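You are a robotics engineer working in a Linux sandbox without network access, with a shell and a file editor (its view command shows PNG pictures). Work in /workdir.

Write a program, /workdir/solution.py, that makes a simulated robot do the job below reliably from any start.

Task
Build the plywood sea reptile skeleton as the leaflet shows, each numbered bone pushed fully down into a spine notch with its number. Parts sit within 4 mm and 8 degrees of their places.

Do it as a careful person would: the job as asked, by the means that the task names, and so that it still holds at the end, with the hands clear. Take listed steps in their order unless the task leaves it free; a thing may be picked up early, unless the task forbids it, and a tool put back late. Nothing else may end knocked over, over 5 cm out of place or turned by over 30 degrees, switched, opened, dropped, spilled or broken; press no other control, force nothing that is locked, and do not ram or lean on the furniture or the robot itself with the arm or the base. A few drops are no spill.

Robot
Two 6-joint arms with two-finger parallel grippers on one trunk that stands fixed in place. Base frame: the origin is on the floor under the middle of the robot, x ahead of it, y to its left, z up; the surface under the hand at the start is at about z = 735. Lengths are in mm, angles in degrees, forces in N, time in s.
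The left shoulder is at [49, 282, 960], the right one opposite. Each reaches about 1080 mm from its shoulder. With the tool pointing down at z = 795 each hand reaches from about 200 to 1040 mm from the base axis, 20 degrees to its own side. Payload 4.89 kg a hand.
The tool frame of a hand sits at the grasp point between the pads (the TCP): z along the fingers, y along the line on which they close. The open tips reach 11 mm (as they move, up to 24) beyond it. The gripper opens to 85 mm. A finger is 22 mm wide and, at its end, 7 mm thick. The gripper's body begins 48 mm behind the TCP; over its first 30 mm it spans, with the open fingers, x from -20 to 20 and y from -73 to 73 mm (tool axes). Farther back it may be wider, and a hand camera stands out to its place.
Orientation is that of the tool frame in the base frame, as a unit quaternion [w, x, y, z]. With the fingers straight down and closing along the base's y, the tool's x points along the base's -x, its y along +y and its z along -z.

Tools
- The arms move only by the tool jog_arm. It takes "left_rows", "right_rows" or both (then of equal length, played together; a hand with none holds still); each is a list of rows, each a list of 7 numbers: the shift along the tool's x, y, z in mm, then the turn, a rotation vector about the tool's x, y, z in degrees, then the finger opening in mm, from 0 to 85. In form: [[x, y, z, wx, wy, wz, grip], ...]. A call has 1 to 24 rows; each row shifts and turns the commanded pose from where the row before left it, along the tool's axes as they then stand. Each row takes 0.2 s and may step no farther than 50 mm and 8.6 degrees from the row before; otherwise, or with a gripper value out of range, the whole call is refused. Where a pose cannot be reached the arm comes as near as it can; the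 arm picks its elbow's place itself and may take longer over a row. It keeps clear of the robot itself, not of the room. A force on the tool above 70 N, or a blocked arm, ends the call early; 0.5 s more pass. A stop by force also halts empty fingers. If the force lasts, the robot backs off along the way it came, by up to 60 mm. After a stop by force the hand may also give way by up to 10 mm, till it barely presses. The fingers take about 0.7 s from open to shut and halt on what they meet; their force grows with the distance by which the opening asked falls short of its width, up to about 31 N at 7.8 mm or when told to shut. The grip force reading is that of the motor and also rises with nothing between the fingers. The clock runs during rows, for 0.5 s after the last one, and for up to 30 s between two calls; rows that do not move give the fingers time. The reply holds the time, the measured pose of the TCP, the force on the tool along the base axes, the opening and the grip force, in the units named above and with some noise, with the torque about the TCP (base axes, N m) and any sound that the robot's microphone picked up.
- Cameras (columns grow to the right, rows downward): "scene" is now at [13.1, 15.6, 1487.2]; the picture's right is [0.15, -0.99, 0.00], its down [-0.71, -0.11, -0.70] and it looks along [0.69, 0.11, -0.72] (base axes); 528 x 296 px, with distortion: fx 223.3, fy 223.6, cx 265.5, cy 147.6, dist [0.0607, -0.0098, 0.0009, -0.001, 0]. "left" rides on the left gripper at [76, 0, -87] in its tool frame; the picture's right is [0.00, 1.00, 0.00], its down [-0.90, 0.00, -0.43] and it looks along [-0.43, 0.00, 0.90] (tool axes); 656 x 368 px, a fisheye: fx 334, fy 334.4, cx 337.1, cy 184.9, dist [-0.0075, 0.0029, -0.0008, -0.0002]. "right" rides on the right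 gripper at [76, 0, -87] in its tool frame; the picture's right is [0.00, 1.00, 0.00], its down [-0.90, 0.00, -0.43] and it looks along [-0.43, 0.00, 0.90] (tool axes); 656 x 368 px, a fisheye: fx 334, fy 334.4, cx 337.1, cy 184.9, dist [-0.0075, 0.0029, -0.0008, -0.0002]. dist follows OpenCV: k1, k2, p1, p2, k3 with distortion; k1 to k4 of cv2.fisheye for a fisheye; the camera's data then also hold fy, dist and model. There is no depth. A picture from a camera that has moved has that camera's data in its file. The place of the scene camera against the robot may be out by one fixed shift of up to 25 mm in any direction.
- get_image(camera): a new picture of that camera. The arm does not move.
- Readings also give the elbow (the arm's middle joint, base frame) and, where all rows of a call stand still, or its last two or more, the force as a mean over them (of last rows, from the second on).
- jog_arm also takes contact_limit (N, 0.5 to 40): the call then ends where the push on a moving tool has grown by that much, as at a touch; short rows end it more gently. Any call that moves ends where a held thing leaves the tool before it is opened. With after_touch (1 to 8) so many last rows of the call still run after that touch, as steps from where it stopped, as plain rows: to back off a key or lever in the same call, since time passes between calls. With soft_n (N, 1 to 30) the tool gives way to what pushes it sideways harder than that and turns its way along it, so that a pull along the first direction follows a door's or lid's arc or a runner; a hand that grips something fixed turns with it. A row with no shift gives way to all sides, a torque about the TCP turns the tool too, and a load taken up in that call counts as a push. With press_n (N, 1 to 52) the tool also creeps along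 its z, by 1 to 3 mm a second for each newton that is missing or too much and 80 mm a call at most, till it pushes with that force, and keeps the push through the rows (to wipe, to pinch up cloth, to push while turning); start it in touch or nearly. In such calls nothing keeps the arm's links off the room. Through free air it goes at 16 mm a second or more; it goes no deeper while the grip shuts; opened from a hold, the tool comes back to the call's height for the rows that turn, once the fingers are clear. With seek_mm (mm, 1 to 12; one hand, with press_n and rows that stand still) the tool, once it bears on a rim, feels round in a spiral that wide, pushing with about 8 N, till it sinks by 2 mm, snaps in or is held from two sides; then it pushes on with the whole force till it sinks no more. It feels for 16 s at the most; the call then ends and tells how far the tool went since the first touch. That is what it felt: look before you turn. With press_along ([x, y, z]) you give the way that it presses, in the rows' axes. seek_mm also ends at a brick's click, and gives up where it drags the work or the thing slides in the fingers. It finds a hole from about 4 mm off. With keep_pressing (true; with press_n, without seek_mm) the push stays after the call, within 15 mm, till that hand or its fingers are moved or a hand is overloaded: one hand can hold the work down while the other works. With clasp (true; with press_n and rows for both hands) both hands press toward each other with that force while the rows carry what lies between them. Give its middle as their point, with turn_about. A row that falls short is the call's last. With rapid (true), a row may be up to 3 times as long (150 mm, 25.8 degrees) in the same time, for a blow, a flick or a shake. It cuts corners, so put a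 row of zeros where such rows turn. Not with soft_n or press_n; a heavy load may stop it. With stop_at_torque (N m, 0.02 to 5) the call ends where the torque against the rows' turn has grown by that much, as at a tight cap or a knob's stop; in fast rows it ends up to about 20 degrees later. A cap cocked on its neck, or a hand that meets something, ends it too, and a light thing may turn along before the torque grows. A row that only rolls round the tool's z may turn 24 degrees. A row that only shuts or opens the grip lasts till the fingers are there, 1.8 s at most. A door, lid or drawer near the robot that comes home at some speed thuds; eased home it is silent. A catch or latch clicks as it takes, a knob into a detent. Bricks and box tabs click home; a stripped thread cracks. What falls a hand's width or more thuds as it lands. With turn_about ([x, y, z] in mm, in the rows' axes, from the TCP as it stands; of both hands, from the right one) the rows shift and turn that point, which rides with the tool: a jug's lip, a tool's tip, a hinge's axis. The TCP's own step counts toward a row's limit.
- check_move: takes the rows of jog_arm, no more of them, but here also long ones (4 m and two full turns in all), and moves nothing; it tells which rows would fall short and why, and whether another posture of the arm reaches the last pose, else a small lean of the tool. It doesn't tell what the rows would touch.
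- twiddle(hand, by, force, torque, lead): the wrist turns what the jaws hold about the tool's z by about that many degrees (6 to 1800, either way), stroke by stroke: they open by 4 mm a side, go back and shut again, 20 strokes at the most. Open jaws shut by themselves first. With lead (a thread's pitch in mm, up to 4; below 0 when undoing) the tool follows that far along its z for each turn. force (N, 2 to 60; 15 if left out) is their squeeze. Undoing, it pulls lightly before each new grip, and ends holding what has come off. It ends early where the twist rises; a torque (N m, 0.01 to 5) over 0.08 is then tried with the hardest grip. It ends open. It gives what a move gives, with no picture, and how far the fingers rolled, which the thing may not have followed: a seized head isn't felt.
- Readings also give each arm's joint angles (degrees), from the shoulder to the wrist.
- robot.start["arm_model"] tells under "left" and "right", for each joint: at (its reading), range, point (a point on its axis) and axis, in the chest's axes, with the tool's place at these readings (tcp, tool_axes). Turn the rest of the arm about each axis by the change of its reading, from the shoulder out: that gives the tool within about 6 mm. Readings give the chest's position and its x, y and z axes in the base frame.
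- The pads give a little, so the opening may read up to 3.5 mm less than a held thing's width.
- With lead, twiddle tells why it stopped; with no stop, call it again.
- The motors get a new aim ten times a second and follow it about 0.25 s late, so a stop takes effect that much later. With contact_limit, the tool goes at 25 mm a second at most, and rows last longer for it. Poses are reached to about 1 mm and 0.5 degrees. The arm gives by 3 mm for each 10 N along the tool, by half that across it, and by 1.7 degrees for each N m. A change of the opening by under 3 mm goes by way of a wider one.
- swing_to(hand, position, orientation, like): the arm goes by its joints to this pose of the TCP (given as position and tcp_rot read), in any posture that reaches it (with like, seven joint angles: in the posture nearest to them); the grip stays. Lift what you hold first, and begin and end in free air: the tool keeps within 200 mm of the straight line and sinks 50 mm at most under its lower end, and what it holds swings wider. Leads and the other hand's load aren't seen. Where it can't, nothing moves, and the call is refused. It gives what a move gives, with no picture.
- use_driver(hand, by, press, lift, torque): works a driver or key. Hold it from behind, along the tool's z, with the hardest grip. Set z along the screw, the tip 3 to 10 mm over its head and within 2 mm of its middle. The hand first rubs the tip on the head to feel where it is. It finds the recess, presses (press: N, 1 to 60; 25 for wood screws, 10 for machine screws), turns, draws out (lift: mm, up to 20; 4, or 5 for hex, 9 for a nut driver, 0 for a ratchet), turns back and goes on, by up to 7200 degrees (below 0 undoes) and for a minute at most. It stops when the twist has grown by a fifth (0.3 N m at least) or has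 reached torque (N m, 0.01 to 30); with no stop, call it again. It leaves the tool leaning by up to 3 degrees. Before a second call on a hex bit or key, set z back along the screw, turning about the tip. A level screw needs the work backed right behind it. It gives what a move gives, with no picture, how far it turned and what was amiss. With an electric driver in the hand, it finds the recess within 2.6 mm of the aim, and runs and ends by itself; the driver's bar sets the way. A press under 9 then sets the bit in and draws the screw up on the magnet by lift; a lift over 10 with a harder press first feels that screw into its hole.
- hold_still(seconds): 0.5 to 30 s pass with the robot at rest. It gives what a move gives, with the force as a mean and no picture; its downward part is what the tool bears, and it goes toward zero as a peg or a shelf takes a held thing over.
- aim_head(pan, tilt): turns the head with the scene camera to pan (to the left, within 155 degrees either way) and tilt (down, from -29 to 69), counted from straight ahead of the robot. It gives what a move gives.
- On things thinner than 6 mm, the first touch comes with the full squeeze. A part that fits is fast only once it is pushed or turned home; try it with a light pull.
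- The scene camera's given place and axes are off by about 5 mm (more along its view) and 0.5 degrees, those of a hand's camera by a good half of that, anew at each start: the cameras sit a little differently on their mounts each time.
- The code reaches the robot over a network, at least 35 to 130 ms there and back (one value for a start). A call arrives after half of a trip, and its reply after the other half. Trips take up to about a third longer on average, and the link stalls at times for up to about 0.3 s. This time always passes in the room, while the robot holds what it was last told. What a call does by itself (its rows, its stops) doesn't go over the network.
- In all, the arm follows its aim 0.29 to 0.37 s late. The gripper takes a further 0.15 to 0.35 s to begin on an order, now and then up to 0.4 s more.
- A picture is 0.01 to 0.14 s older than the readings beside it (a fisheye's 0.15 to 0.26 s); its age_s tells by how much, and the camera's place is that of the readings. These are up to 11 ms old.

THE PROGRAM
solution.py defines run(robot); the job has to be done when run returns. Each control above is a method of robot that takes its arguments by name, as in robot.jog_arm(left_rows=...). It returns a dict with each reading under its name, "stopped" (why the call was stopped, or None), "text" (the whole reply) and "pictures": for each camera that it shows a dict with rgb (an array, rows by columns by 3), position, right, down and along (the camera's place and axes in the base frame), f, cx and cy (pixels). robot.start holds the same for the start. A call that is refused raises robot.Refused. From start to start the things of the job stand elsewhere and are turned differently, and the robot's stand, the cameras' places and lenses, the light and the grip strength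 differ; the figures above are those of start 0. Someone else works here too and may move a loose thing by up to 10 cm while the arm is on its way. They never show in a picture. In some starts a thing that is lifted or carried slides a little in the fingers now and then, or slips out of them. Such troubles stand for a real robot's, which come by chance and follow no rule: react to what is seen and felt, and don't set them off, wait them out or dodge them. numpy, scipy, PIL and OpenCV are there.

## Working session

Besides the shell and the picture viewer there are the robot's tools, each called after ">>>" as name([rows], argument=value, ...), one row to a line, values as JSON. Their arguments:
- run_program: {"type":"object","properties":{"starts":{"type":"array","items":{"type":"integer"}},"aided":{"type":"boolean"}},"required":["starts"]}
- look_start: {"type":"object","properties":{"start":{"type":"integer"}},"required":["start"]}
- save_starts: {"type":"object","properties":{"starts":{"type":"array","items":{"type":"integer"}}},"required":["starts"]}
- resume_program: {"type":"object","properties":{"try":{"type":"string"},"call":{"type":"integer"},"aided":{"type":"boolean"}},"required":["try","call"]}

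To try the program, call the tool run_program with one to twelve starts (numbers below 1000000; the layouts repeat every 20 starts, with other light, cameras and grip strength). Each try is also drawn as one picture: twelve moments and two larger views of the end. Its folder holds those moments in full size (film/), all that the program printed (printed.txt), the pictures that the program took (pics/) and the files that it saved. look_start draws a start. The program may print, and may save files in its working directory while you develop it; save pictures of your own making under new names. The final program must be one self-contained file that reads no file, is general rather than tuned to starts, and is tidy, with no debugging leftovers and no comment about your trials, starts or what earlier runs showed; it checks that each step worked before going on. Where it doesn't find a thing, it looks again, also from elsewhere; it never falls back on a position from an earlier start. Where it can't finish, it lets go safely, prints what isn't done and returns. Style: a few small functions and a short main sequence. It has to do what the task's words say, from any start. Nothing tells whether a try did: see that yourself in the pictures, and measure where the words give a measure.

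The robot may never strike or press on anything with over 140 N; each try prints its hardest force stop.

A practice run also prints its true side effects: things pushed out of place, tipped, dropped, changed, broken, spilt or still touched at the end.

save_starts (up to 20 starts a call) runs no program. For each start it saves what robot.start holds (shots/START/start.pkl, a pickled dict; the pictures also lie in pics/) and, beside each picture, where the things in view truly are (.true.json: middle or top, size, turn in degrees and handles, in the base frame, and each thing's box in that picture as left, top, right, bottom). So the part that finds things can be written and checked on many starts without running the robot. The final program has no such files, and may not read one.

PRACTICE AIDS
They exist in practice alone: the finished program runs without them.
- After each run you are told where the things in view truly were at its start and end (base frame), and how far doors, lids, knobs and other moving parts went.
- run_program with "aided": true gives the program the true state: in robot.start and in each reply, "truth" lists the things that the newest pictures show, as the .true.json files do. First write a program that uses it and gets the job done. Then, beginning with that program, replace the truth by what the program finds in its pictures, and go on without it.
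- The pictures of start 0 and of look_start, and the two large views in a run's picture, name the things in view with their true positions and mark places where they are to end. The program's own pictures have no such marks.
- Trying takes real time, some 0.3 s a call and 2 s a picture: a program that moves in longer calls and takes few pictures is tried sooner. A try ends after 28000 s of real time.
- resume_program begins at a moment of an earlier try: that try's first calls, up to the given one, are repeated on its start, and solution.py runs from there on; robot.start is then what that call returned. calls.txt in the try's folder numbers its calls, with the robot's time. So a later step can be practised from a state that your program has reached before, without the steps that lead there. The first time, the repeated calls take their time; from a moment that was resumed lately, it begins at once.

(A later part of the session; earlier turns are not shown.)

View /workdir/v/a.png

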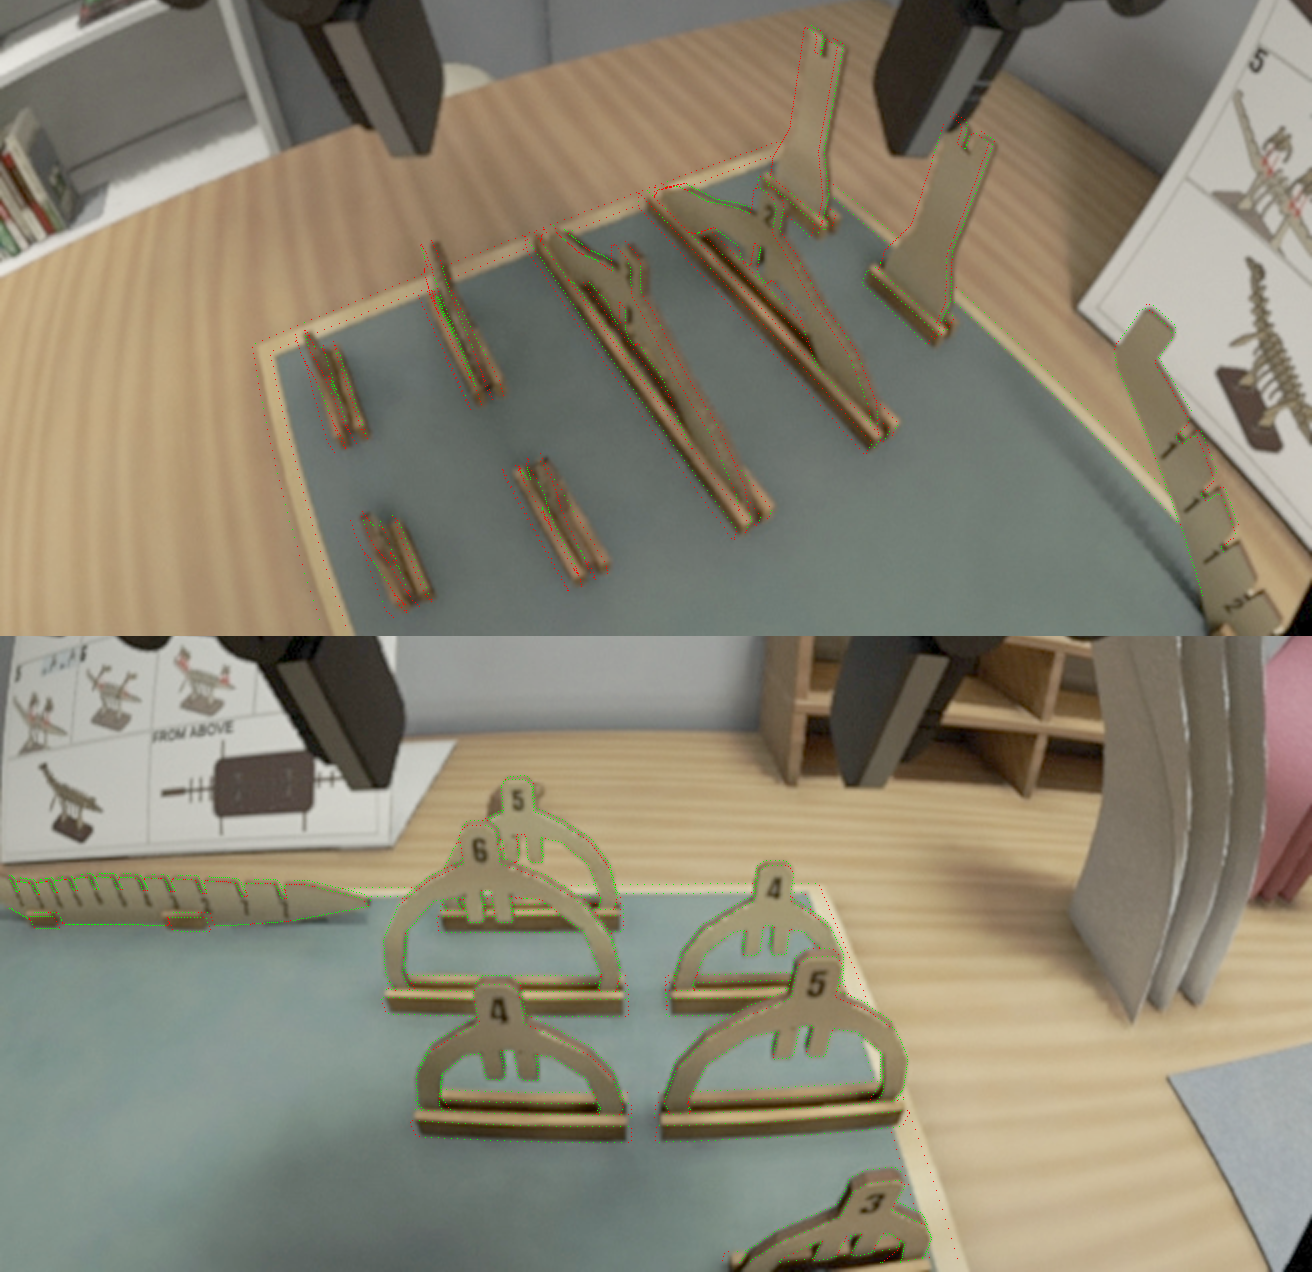

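```bash
cd /workdir && cat build.sh && cat src/a_geom.py src/b_kit.py
```

```text
#!/bin/bash
cd /workdir; if [ "$1" = final ]; then cat src/*.py > solution.py; elif [ -n "$1" ]; then cat src/[a-d]*.py dev/$1.py dev/rec.py > solution.py; else cat src/*.py dev/trace.py dev/rec.py > solution.py; fi
python3 -c "import time;t=time.time();exec(open('solution.py').read());print('ok',round(time.time()-t,1))"
from functools import lru_cache

import cv2
import numpy as np
from scipy.spatial.transform import Rotation

EX, EY, EZ = np.eye(3)
inv = np.linalg.inv
norm = np.linalg.norm
FAR = 25.0


# ---------------------------------------------------------------- poses (4 x 4 matrices, mm and degrees)

def shift(x=0.0, y=0.0, z=0.0):
    pose = np.eye(4)
    pose[:3, 3] = x, y, z
    return pose


def turn(axis, degrees=1.0):
    pose = np.eye(4)
    pose[:3, :3] = Rotation.from_rotvec(np.multiply(axis, degrees), degrees=True).as_matrix()
    return pose


def frame(origin, x, y, z):
    pose = shift(*origin)
    pose[:3, :3] = np.column_stack([x, y, z])
    return pose


def carry(pose, points):
    return np.asarray(points, float) @ pose[:3, :3].T + pose[:3, 3]


def rotvec(pose):
    return Rotation.from_matrix(pose[:3, :3]).as_rotvec(degrees=True)


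def heading(pose):
    return np.degrees(np.arctan2(pose[1, 0], pose[0, 0]))


def unit(vectors):
    return vectors / (norm(vectors, axis=-1, keepdims=True) + 1e-12)


# ---------------------------------------------------------------- shapes

class Prism:
    """An outline in the x-z plane, drawn out along y to a thickness."""

    def __init__(self, outline, thickness, pose=np.eye(4)):
        self.outline = np.array(outline, float)
        if cv2.contourArea(self.outline.astype(np.float32), oriented=True) < 0:
            self.outline = self.outline[::-1]
        self.half, self.pose, self.back = thickness / 2, pose, inv(pose)
        low, high = self.outline.min(0), self.outline.max(0)
        self.low, self.high = np.insert(low, 1, -self.half), np.insert(high, 1, self.half)
        self.cell, self.corner, self.field = max(0.25, (high - low).max() / 900), low - 12, None

    def flat_distance(self, xz):
        if self.field is None:
            size = np.ceil((self.outline.max(0) + 12 - self.corner) / self.cell).astype(int)
            mask = np.zeros(size[::-1], np.uint8)
            cv2.fillPoly(mask, [np.round((self.outline - self.corner) / self.cell * 16).astype(np.int32)], 1, shift=4)
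            spread = [cv2.distanceTransform(m, cv2.DIST_L2, 5) for m in (1 - mask, mask)]
            self.field = (spread[0] - spread[1]).T * self.cell
        at = (xz - self.corner) / self.cell
        index = np.clip(np.round(at), 0, np.array(self.field.shape) - 1).astype(int)
        return self.field[index[..., 0], index[..., 1]] + np.maximum(np.abs(at - index).max(-1) - 0.5, 0) * self.cell

    def distance(self, points):
        local = carry(self.back, points)
        return np.maximum(self.flat_distance(local[..., ::2]), np.abs(local[..., 1]) - self.half)

    def hides(self, eye, points):
        eye, ray = carry(self.back, eye), carry(self.back, points)
        ray = ray - eye + 1e-9
        a, b = (self.low + 0.1 - eye) / ray, (self.high - 0.1 - eye) / ray
        near = np.maximum(np.minimum(a, b).max(1), 0)
        far = np.minimum(np.maximum(a, b).min(1), 1 - 0.8 / norm(ray, axis=1))
        hit = np.flatnonzero(near < far)
        along = np.linspace(near[hit], far[hit], 12)[..., None]
        hidden = np.zeros(len(points), bool)
        hidden[hit] = (self.flat_distance((eye + along * ray[hit])[..., ::2]) < -0.3).any(0)
        return hidden

    def edges(self, gap):
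        """Rows of point, tangent and the normals of the two faces that meet there."""
        rows = []
        ring = np.insert(self.outline, 1, 0, axis=1)
        for before, a, b in zip(np.roll(ring, 1, 0), ring, np.roll(ring, -1, 0)):
            along, earlier = unit(b - a), unit(a - before)
            for side in (-EY, EY):
                rows += [(p + side * self.half, along, side, np.cross(EY, along)) for p in dots(a, b, gap)]
            if self.half > 3 and along @ earlier < 0.75:
                rows += [(p, EY, np.cross(EY, earlier), np.cross(EY, along))
                         for p in dots(a - EY * self.half, a + EY * self.half, gap)]
        return moved_edges(self.pose, np.array(rows))


def dots(a, b, gap):
    count = max(1, round(norm(b - a) / gap))
    return a + np.outer((np.arange(count) + 0.5) / count, b - a)


def moved_edges(pose, edges):
    edges = edges @ pose[:3, :3].T
    edges[:, 0] += pose[:3, 3]
    return edges


def box(x, y, z):
    return Prism([(x[0], z[0]), (x[1], z[0]), (x[1], z[1]), (x[0], z[1])], abs(y[1] - y[0]), shift(y=np.mean(y)))


def slab(outline, z):
    return Prism(outline, z[1] - z[0], frame((0, 0, np.mean(z)), EX, -EZ, EY))


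def mirrored(half):
    return list(half) + [(-x, z) for x, z in half[::-1]]


class Shape:
    """Prisms, and lines printed on them as (closed ring of points, normal)."""

    def __init__(self, prisms, prints=(), gap=1.5):
        self.prisms = prisms
        edges = np.vstack([p.edges(gap) for p in prisms])
        probes = [edges[:, 0] + 0.7 * (edges[:, i] - 0.5 * edges[:, 5 - i]) for i in (2, 3)]
        edges = edges[(self.distance(probes[0]) > 0) & (self.distance(probes[1]) > 0)]
        lines = [(p, unit(b - a), normal, normal) for ring, normal in prints
                 for a, b in zip(ring, np.roll(ring, -1, 0)) for p in dots(a, b, gap)]
        self.edges = np.vstack([edges, np.reshape(lines, (-1, 4, 3))])
        self.points = edges[::2 if gap < 2 else 1, 0]
        self.low, self.high = self.points.min(0), self.points.max(0)
        self.middle, self.radius = (self.low + self.high) / 2, norm(self.high - self.low) / 2

    def distance(self, points):
        return np.min([p.distance(points) for p in self.prisms], axis=0)


class Body:
    """A shape at a pose. It moves along with the parent that it sits on."""

    def __init__(self, shape, pose, parent=None):
        self.shape, self.local, self.parent = shape, pose, parent

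    @property
    def pose(self):
        return self.parent.pose @ self.local if self.parent else self.local

    @pose.setter
    def pose(self, pose):
        self.local = inv(self.parent.pose) @ pose if self.parent else pose

    @property
    def middle(self):
        return carry(self.pose, self.shape.middle)

    def attach(self, parent):
        self.parent, self.pose = parent, self.pose

    def sits_on(self, other):
        return self is other or bool(self.parent) and self.parent.sits_on(other)

    def distance(self, points):
        """How far these points lie outside the body, up to FAR."""
        local = carry(inv(self.pose), points)
        near = ((local > self.shape.low - FAR) & (local < self.shape.high + FAR)).all(1)
        found = np.full(len(local), FAR)
        if near.any():
            found[near] = np.minimum(self.shape.distance(local[near]), FAR)
        return found

    def gap(self, other):
        if norm(self.middle - other.middle) > self.shape.radius + other.shape.radius + FAR:
            return FAR
        return min(a.distance(carry(b.pose, b.shape.points)).min() for a, b in ((self, other), (other, self)))

    def hides(self, eye, points):
        back = inv(self.pose)
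        eye, points = carry(back, eye), carry(back, points)
        return np.any([p.hides(eye, points) for p in self.shape.prisms], axis=0)


def tip_reach(opening):
    return np.interp(opening, [0, 22, 40, 60, 85], [24, 24, 22.4, 18.8, 10.7])


@lru_cache(None)
def hand_shape(opening, camera=True):
    """The gripper, its wrist and its camera in the tool frame."""
    h, tip = opening / 2, tip_reach(opening)
    across = frame((0, 0, 0), EY, -EX, EZ)
    prisms = [box((-20, 20), (-42, 42), (-80, -48)), box((-42, 42), (-45, 45), (-290, -80))]
    prisms += [box((42, 100), (-25, 25), (-135, -80))] * camera
    for s in (1, -1):
        prisms += [Prism([(s * y, z) for y, z in outline], width, across) for width, outline in (
            (22, [(h, tip), (h + 7, tip), (h + 7, tip - 38), (h, tip - 38)]),
            (15, [(h + 7, tip - 5), (h + 12, tip - 5), (h + 13.5, tip - 40), (h + 7, tip - 40)]),
            (30, [(h + 1, tip - 38), (h + 14, tip - 39), (h + 31, tip - 46), (66 + h / 6, -68), (66, -92), (8, -92)]),
            (39, [(h + 1, tip - 62), (h + 18, tip - 62), (28, -85), (6, -85)]))]
    return Shape(prisms, gap=5)


# ---------------------------------------------------------------- the kit (x across a part, y through it, z up)

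DOWN = frame((0, 0, 0), -EX, EY, -EZ)
ACROSS = turn(EZ, 90)
FLIP = turn(EZ, 180)


class Kind:
    """A kind of part: its shape, the tool's pose for building it in, the width held so, and how deep it plugs in."""

    def __init__(self, name, shape, grip, span, depth, seat=0.0):
        self.name, self.shape, self.grip, self.span, self.depth, self.seat = name, shape, grip, span, depth, seat


def plate(outline):
    return Shape([Prism(outline, 4)])


def edge_grip(top, overlap):
    return shift(z=top + 24 - overlap) @ ACROSS @ DOWN


def bone(name, top, flank):
    """A tab on top, a flank on each side, and between them a slot that ends 28 mm under the top."""
    half = [(4, top), (7, top - 3), (7, top - 16), *flank, (3.7, flank[-1][1]), (2.2, flank[-1][1] + 2), (2.2, top - 28)]
    return Kind(name, plate(mirrored(half)), edge_grip(top, 13), 14, top - 28 - flank[-1][1] + 9, top - 28)


def oval(x, y, z, wide, high):
    around = np.linspace(0, 2 * np.pi, 14, endpoint=False)
    return np.column_stack([x + wide * np.cos(around), np.full(14, y), z + high * np.sin(around)]), np.sign(y) * EY


def plinth_shape():
    corners = ((90, 35), (-90, 35), (-90, -35), (90, -35))
    rim = [(x + 20 * np.cos(a), y + 20 * np.sin(a))
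           for k, (x, y) in enumerate(corners) for a in np.radians(np.linspace(0, 90, 7) + 90 * k)]
    walls = [wall for x in SOCKETS for s in (1, -1) for wall in (
        box((x + s * 4.25, x + s * 9), (-22.2, 22.2), (13, 25)), box((x - 9, x + 9), (s * 22.2, s * 28), (13, 25)))]
    return Shape([slab(rim, (0, 13))] + walls, gap=2)


def spine_outline():
    outline = [(208, 66), (208, 87), (206, 89), (194, 89), (192, 86.5), (192, 74)]
    for _, x, floor, slope in NOTCHES:
        fore, aft = floor + 9 + slope, floor + 9 - slope
        outline += [(x + 3.7, fore), (x + 2.2, fore - 2), (x + 2.2, floor), (x - 2.2, floor), (x - 2.2, aft - 2), (x - 3.7, aft)]
    outline += [(-160, 26.6), (-190.4, 17.9), (-194.3, 12.7), (-142.7, 3.2), (-99.3, 0)]
    for x in SOCKETS:
        outline += [(x - 3.7, 0), (x - 2.2, 2), (x - 2.2, 6), (x + 2.2, 6), (x + 2.2, 2), (x + 3.7, 0)]
    return outline + [(85, 0), (203, 60.4)]


SOCKETS = (-55, 55)
NOTCHES = [  # number, place along the spine, height of the floor, rise of the rim
    (1, 164.3, 56, 1.4), (1, 140.3, 45.4, 1.4), (1, 116.3, 35, 1.6), (2, 90, 27, 0.6), (3, 66, 24.2, 0), (4, 44, 25.2, 0),
    (5, 22, 26.2, 0), (6, 0, 27, 0), (5, -22, 26, 0), (4, -44, 24.9, 0), (3, -66, 23.8, 0.2), (2, -90, 22, 0.4),
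    (7, -118, 19.8, 0.3), (7, -144, 18.3, 0.2)]
BONES = {
    1: bone("neck bone", 43, [(12, 19), (22, 13), (23, 5.7), (16, 0)]),
    2: bone("flipper pair", 68, [(20, 47), (36, 38), (60, 31), (78, 16.4), (86, 0), (74, 0), (62, 2.3), (44, 12.4), (30, 27),
                                 (12, 30), (9, 25)]),
    3: bone("rib 3", 62, [(10.5, 43.2), (21.7, 33.5), (27.7, 23), (30, 10), (25, 0), (19, 0), (22, 10), (18.6, 23), (11.6, 31.1),
                          (9, 32.6), (9, 19)]),
    4: bone("rib 4", 71, [(13.5, 50.8), (26.5, 41), (34.1, 28.2), (37, 13), (32, 0), (26, 0), (29, 13), (24.5, 29.8),
                          (14.6, 39.8), (9, 41.3), (9, 28)]),
    5: bone("rib 5", 80, [(18.7, 57.8), (32, 47.5), (40.6, 33.2), (44, 16), (39, 0), (33, 0), (36, 15.6), (30.5, 35.6),
                          (18.2, 47.9), (9, 50.2), (9, 37)]),
    6: bone("rib 6", 89, [(22.3, 65.7), (36.9, 54.4), (47.2, 37.9), (51, 18.8), (46, 0), (40, 0), (43, 18.4), (36.6, 41.2),
                          (21.1, 56.5), (9, 58.1), (9, 46)]),
    7: bone("tail bone", 40, [(14, 12), (14, 0)])}
STAND = Kind("stand", plate(mirrored([(2.2, 94), (2.2, 101), (3.7, 103), (11, 103), (11, 45), (20, 22.3), (20, 1.6), (18.5, 0)])),
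             edge_grip(103, 26), 22, 12)
SPINE = Kind("spine", plate(spine_outline()), shift(x=11, z=38) @ DOWN, 4, 15)
SKULL = Kind("skull", Shape([Prism([(-12, 0), (-15.5, 12), (-9, 25), (13, 26), (28, 17), (47, 12), (49, 5), (42, 0)], 12)],
                            [oval(x, y, 17, 5.5, high) for x, high in ((-0.5, 3), (16.5, 4.7)) for y in (-6, 6)]),
             shift(x=2, z=30) @ DOWN, 12, 12)
PLINTH = Kind("plinth", plinth_shape(), shift(x=55, z=38) @ ACROSS @ DOWN, 18, 0)

FELT = np.array([(-276, -432, 0), (26, -432, 0), (26, 424, 0), (-276, 424, 0)], float)
TRAY = Shape([box((-285, 35), (-442, 434), (-9, 0))], [(FELT, EZ)], gap=4)
TABLE = Shape([box((-900, 500), (-1100, 1100), (-60, -9))], gap=60)
LEAFLET = Shape([Prism([(62, -9), (190, 290), (330, 290), (330, -9)], 480)], gap=10)
RACK = [  # the holders of the tray: the part's kind and place
    (STAND, 0, 294.4), (STAND, 0, 379.4), (BONES[2], -65, 334.4), (BONES[2], -130, 334.4), (BONES[1], -190, 284.4),
    (BONES[3], -190, 379.4), (BONES[7], -250, 294.4), (BONES[1], -250, 379.4), (BONES[5], 0, -285.6), (BONES[6], -60, -280.6),
    (BONES[4], -60, -390.6), (BONES[4], -125, -295.6), (BONES[5], -125, -390.6), (BONES[3], -190, -395.6),
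    (BONES[1], -250, -305.6), (BONES[7], -250, -390.6), (SPINE, 0, -7)]


def rails(kind):
    """The pairs of rails that a part stands between, in the part's frame."""
    spans = ((-89, -59), (52, 82)) if kind is SPINE else ((kind.shape.low[0] - 3, kind.shape.high[0] + 3),)
    return Shape([box(span, (s * 2.6, s * 7.6), (0, 10)) for span in spans for s in (1, -1)], gap=2.5)
```

```bash
cd /workdir && cat src/c_vision.py src/d_arm.py
```

```text
# ---------------------------------------------------------------- pictures, and fitting shapes to their edges

def lookup(image, at):
    flat = np.ascontiguousarray(at, np.float32).reshape(-1, 2)
    rows = np.pad(flat, ((0, -len(flat) % 1024), (0, 0))).reshape(-1, 1024, 2)
    found = cv2.remap(image, rows, None, cv2.INTER_LINEAR)
    return found.reshape(-1, *image.shape[2:])[:len(flat)].reshape(at.shape[:-1] + image.shape[2:])


class View:
    """A picture. Its camera stands at holder @ mount[0]; the mount is shared by all pictures of a camera."""

    def __init__(self, picture, holder, mount, blockers=()):
        self.data, self.holder, self.mount, self.blockers = picture, holder, mount, list(blockers)
        self.rgb = np.asarray(picture["rgb"])
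        smooth = cv2.GaussianBlur(self.rgb.astype(np.float32), (0, 0), 0.7)
        light = np.sqrt(cv2.GaussianBlur(smooth.mean(2), (0, 0), 3) + 8)[..., None]
        self.slopes = [cv2.Scharr(smooth, cv2.CV_32F, dx, 1 - dx) / 32 / light for dx in (1, 0)]

    @property
    def pose(self):
        return self.holder @ self.mount[0]

    def project(self, points):
        x, y, z = np.moveaxis(carry(inv(self.pose), points), -1, 0)
        k, r = self.data["dist"], np.hypot(x, y) + 1e-9
        if self.data["model"] == "fisheye":
            a = np.arctan2(r, z)
            scale = a * (1 + a * a * (k[0] + a * a * (k[1] + a * a * (k[2] + a * a * k[3])))) / r
        else:
            a = np.minimum(r / np.maximum(z, 1e-3), 1.8)
            scale = a * (1 + a * a * (k[0] + a * a * (k[1] + a * a * k[4]))) / r
        return np.stack([self.data["f"] * x * scale + self.data["cx"], self.data["fy"] * y * scale + self.data["cy"]], -1)

    def shows(self, points, scene=()):
        at = self.project(points)
        seen = ((at > 4) & (at < np.array(self.rgb.shape[1::-1]) - 5)).all(-1)
        seen &= norm(at - (self.data["cx"], self.data["cy"]), axis=-1) < 0.5 * self.rgb.shape[1]
        eye = self.pose[:3, 3]
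        for body in dict.fromkeys([*self.blockers, *scene]):
            ray, middle = points - eye, body.middle - eye
            along = np.clip(ray @ middle / (ray * ray).sum(1), 0, 1)
            near = seen & (norm(along[:, None] * ray - middle, axis=1) < body.shape.radius + 3)
            if near.any():
                seen[near] = ~body.hides(eye, points[near])
        return seen

    def visible_edges(self, body, scene=()):
        edges = moved_edges(body.pose, body.shape.edges)
        sight = unit(self.pose[:3, 3] - edges[:, 0])
        facing = np.einsum("nij,nj->ni", edges[:, 1:], sight)
        edges = edges[(facing[:, 1:].max(1) > 0.05) & (np.abs(facing[:, 0]) < 0.95)]
        return edges[self.shows(edges[:, 0], [body, *scene])]

    def across(self, edges):
        """Where the edge points appear, and the picture's direction across them."""
        at = self.project(edges[..., 0, :])
        along = unit(self.project(edges[..., 0, :] + edges[..., 1, :]) - at)
        return at, along[..., ::-1] * (1, -1)

    def strength(self, at, normal):
        """How much of an edge with this normal lies at these pixels, from 0 to 1."""
        gx, gy = (lookup(slope, at) for slope in self.slopes)
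        nx, ny = normal[..., :1], normal[..., 1:]
        power = ((gx * nx + gy * ny) ** 2).sum(-1)
        return np.sqrt(power) * (power / ((gx * gx + gy * gy).sum(-1) + 1e-9)) ** 2

    def nearest_edges(self, edges, reach):
        """For each model edge point: how many pixels off the likeliest edge of the picture lies, and its weight."""
        at, normal = self.across(edges)
        steps = np.arange(-2 * reach - 1, 2 * reach + 1.1, 0.5)
        line = self.strength(at[:, None] + steps[:, None] * normal[:, None], normal[:, None])
        left, mid, right = line[:, :-2], line[:, 1:-1], line[:, 2:]
        offset = steps[1:-1] + 0.25 * (right - left) / np.maximum(2 * mid - left - right, 1e-6)
        weight = ((mid > left) & (mid >= right)) * mid ** 2 / (mid ** 2 + EDGE ** 2) * np.exp(-0.5 * (offset / reach) ** 2)
        best = np.arange(len(at)), weight.argmax(1)
        return np.where(weight[best] > 0, offset[best], 0), weight[best], normal


EDGE = 0.4


def twist(delta, about):
    return shift(*(about + delta[:3])) @ turn(delta[3:]) @ shift(*-about)


def sensitivity(view, points, normal):
    """Pixels across the edge for each mm that a point moves."""
    at = view.project(points)
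    return np.column_stack([((view.project(points + 0.1 * e) - at) * normal).sum(1) * 10 for e in np.eye(3)])


def motion_rows(pull, points, pose, about):
    pull, arm = pull @ pose[:3, :3], carry(inv(pose), points) - about
    return np.hstack([pull, np.radians(np.cross(arm, pull))])


def fit(views, group, leeway, scene=(), reaches=(6, 4, 2.5, 1.5, 1, 1), mount_leeway=0.0):
    """Moves the first body of a rigid group (and the camera's mount) till its edges lie on those of the pictures.

    leeway is how far it may be off along and about its own axes. Returns the share of its edges that match."""
    body, spread = group[0], np.concatenate([leeway, np.broadcast_to(mount_leeway, 6)])
    prior, total = 1 / np.maximum(spread, 1e-4) ** 2, np.zeros(12)
    pairs = [(view, np.vstack([view.visible_edges(member, [*scene, *group]) for member in group])) for view in views]
    pairs = [(view, moved_edges(inv(body.pose), edges)) for view, edges in pairs if len(edges) > 8]
    weights = [np.zeros(1)]
    for reach in np.repeat(reaches, 2) if pairs else ():
        normal_matrix, right_side, weights = np.diag(prior), -prior * total, []
        for view, local in pairs:
            edges = moved_edges(body.pose, local)
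            offset, weight, normal = view.nearest_edges(edges, reach)
            pull = sensitivity(view, edges[:, 0], normal)
            rows = np.hstack([motion_rows(pull, edges[:, 0], body.pose, body.shape.middle),
                              -motion_rows(pull, edges[:, 0], view.pose, np.zeros(3))])
            trust = weight / (reach * reach + 2 * offset ** 2)
            normal_matrix += rows.T @ (rows * trust[:, None])
            right_side += rows.T @ (offset * trust)
            weights.append(weight)
        step = np.linalg.solve(normal_matrix, right_side)
        total += step
        body.pose = body.pose @ twist(step[:6], body.shape.middle)
        if np.any(mount_leeway):
            views[0].mount[0] = views[0].mount[0] @ twist(step[6:], np.zeros(3))
    return np.concatenate(weights).mean()


# ---------------------------------------------------------------- the hands

CAMERA = shift(76.3, 0, -86.6) @ turn(EY, -25.5) @ frame((0, 0, 0), EY, -EX, EZ)


class Trouble(Exception):
    """A step did not work out."""


def glide(start, end, stride=45.0):
    """The poses on the way from start to end. The wrist turns the way that keeps it off its stops."""
    a, b = (np.concatenate([pose[:3, 3], rotvec(pose @ DOWN.T)]) for pose in (start, end))
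    count = int(np.ceil(max(norm((b - a)[:3]) / stride, norm((b - a)[3:]) / 8, 1)))
    return [shift(*at[:3]) @ turn(at[3:]) @ DOWN for at in np.linspace(a, b, count + 1)[1:]]


def sight_pose(point, yaw, tilt, distance):
    """The tool's pose for looking at a point along this heading, tilted so far from straight down."""
    line = shift(*point) @ turn(EZ, yaw) @ turn(EY, -tilt) @ shift(z=distance)
    return line @ turn(EY, 15) @ DOWN @ shift(*-CAMERA[:3, 3])


def even(width):
    return 2 * round(np.clip(width, 0, 85) / 2)


class Hand(Body):
    def __init__(self, robot, side):
        super().__init__(None, np.eye(4))
        self.robot, self.side, self.sign = robot, side, 1 if side == "left" else -1
        self.mount, self.opening, self.other = [CAMERA], 85.0, None
        self.note(robot.start)

    def note(self, reply):
        w, *axis = reply[self.side + "_tcp_rot"]
        self.local = frame(reply[self.side + "_position"], *Rotation.from_quat([*axis, w]).as_matrix().T)
        self.width, self.force = reply[self.side + "_width"], np.array(reply[self.side + "_force"])
        self.shape = hand_shape(even(self.width))

    def rows(self, poses):
        steps = [inv(a) @ b for a, b in zip([self.pose] + poses, poses)]
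        return [[*step[:3, 3].tolist(), *rotvec(step).tolist(), float(self.opening)] for step in steps]

    def move(self, *waypoints, opening=None, stride=45.0, **options):
        """Goes straight from one waypoint to the next. Returns why it stopped early, if it did."""
        self.opening = self.opening if opening is None else opening
        poses = [pose for a, b in zip((self.pose,) + waypoints, waypoints) for pose in glide(a, b, stride)]
        rows = self.rows(poses)
        for first in range(0, len(rows), 24):
            reply = self.robot.jog_arm(**{self.side + "_rows": rows[first:first + 24]}, **options)
            self.note(reply)
            if reply["stopped"]:
                return reply["stopped"]
        return None

    def creep(self, goal, way, distances, **options):
        """Nears a goal along a line, in stages. The arm moves in small jumps, so each stage mends only part of its error."""
        for k, distance in enumerate(distances):
            target = shift(*(-distance * way)) @ goal
            error = target[:3, 3] - self.pose[:3, 3]
            gain = max(1 / (k + 1), 0.35)
            step = shift(*(gain * error + (1 - gain) * (error @ way) * way))
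            stopped = self.move(step @ self.pose @ turn(rotvec(inv(self.pose) @ target), gain), **options)
            if stopped:
                return stopped
        return None

    def set_opening(self, opening):
        self.opening = opening
        self.note(self.robot.jog_arm(**{self.side + "_rows": [[0, 0, 0, 0, 0, 0, float(opening)]]}))

    def look(self):
        self.note(self.robot.hold_still(seconds=0.5))
        picture = self.robot.get_image(camera=self.side)["pictures"][self.side]
        axes = np.column_stack([picture["right"], picture["down"], picture["along"]]) @ CAMERA[:3, :3].T
        self.local = frame(self.pose[:3, 3], *Rotation.from_matrix(axes).as_matrix().T)
        fingers = Body(hand_shape(even(self.width), camera=False), self.pose)
        return View(picture, self.pose, self.mount, [fingers, Body(self.other.shape, self.other.pose)])
```

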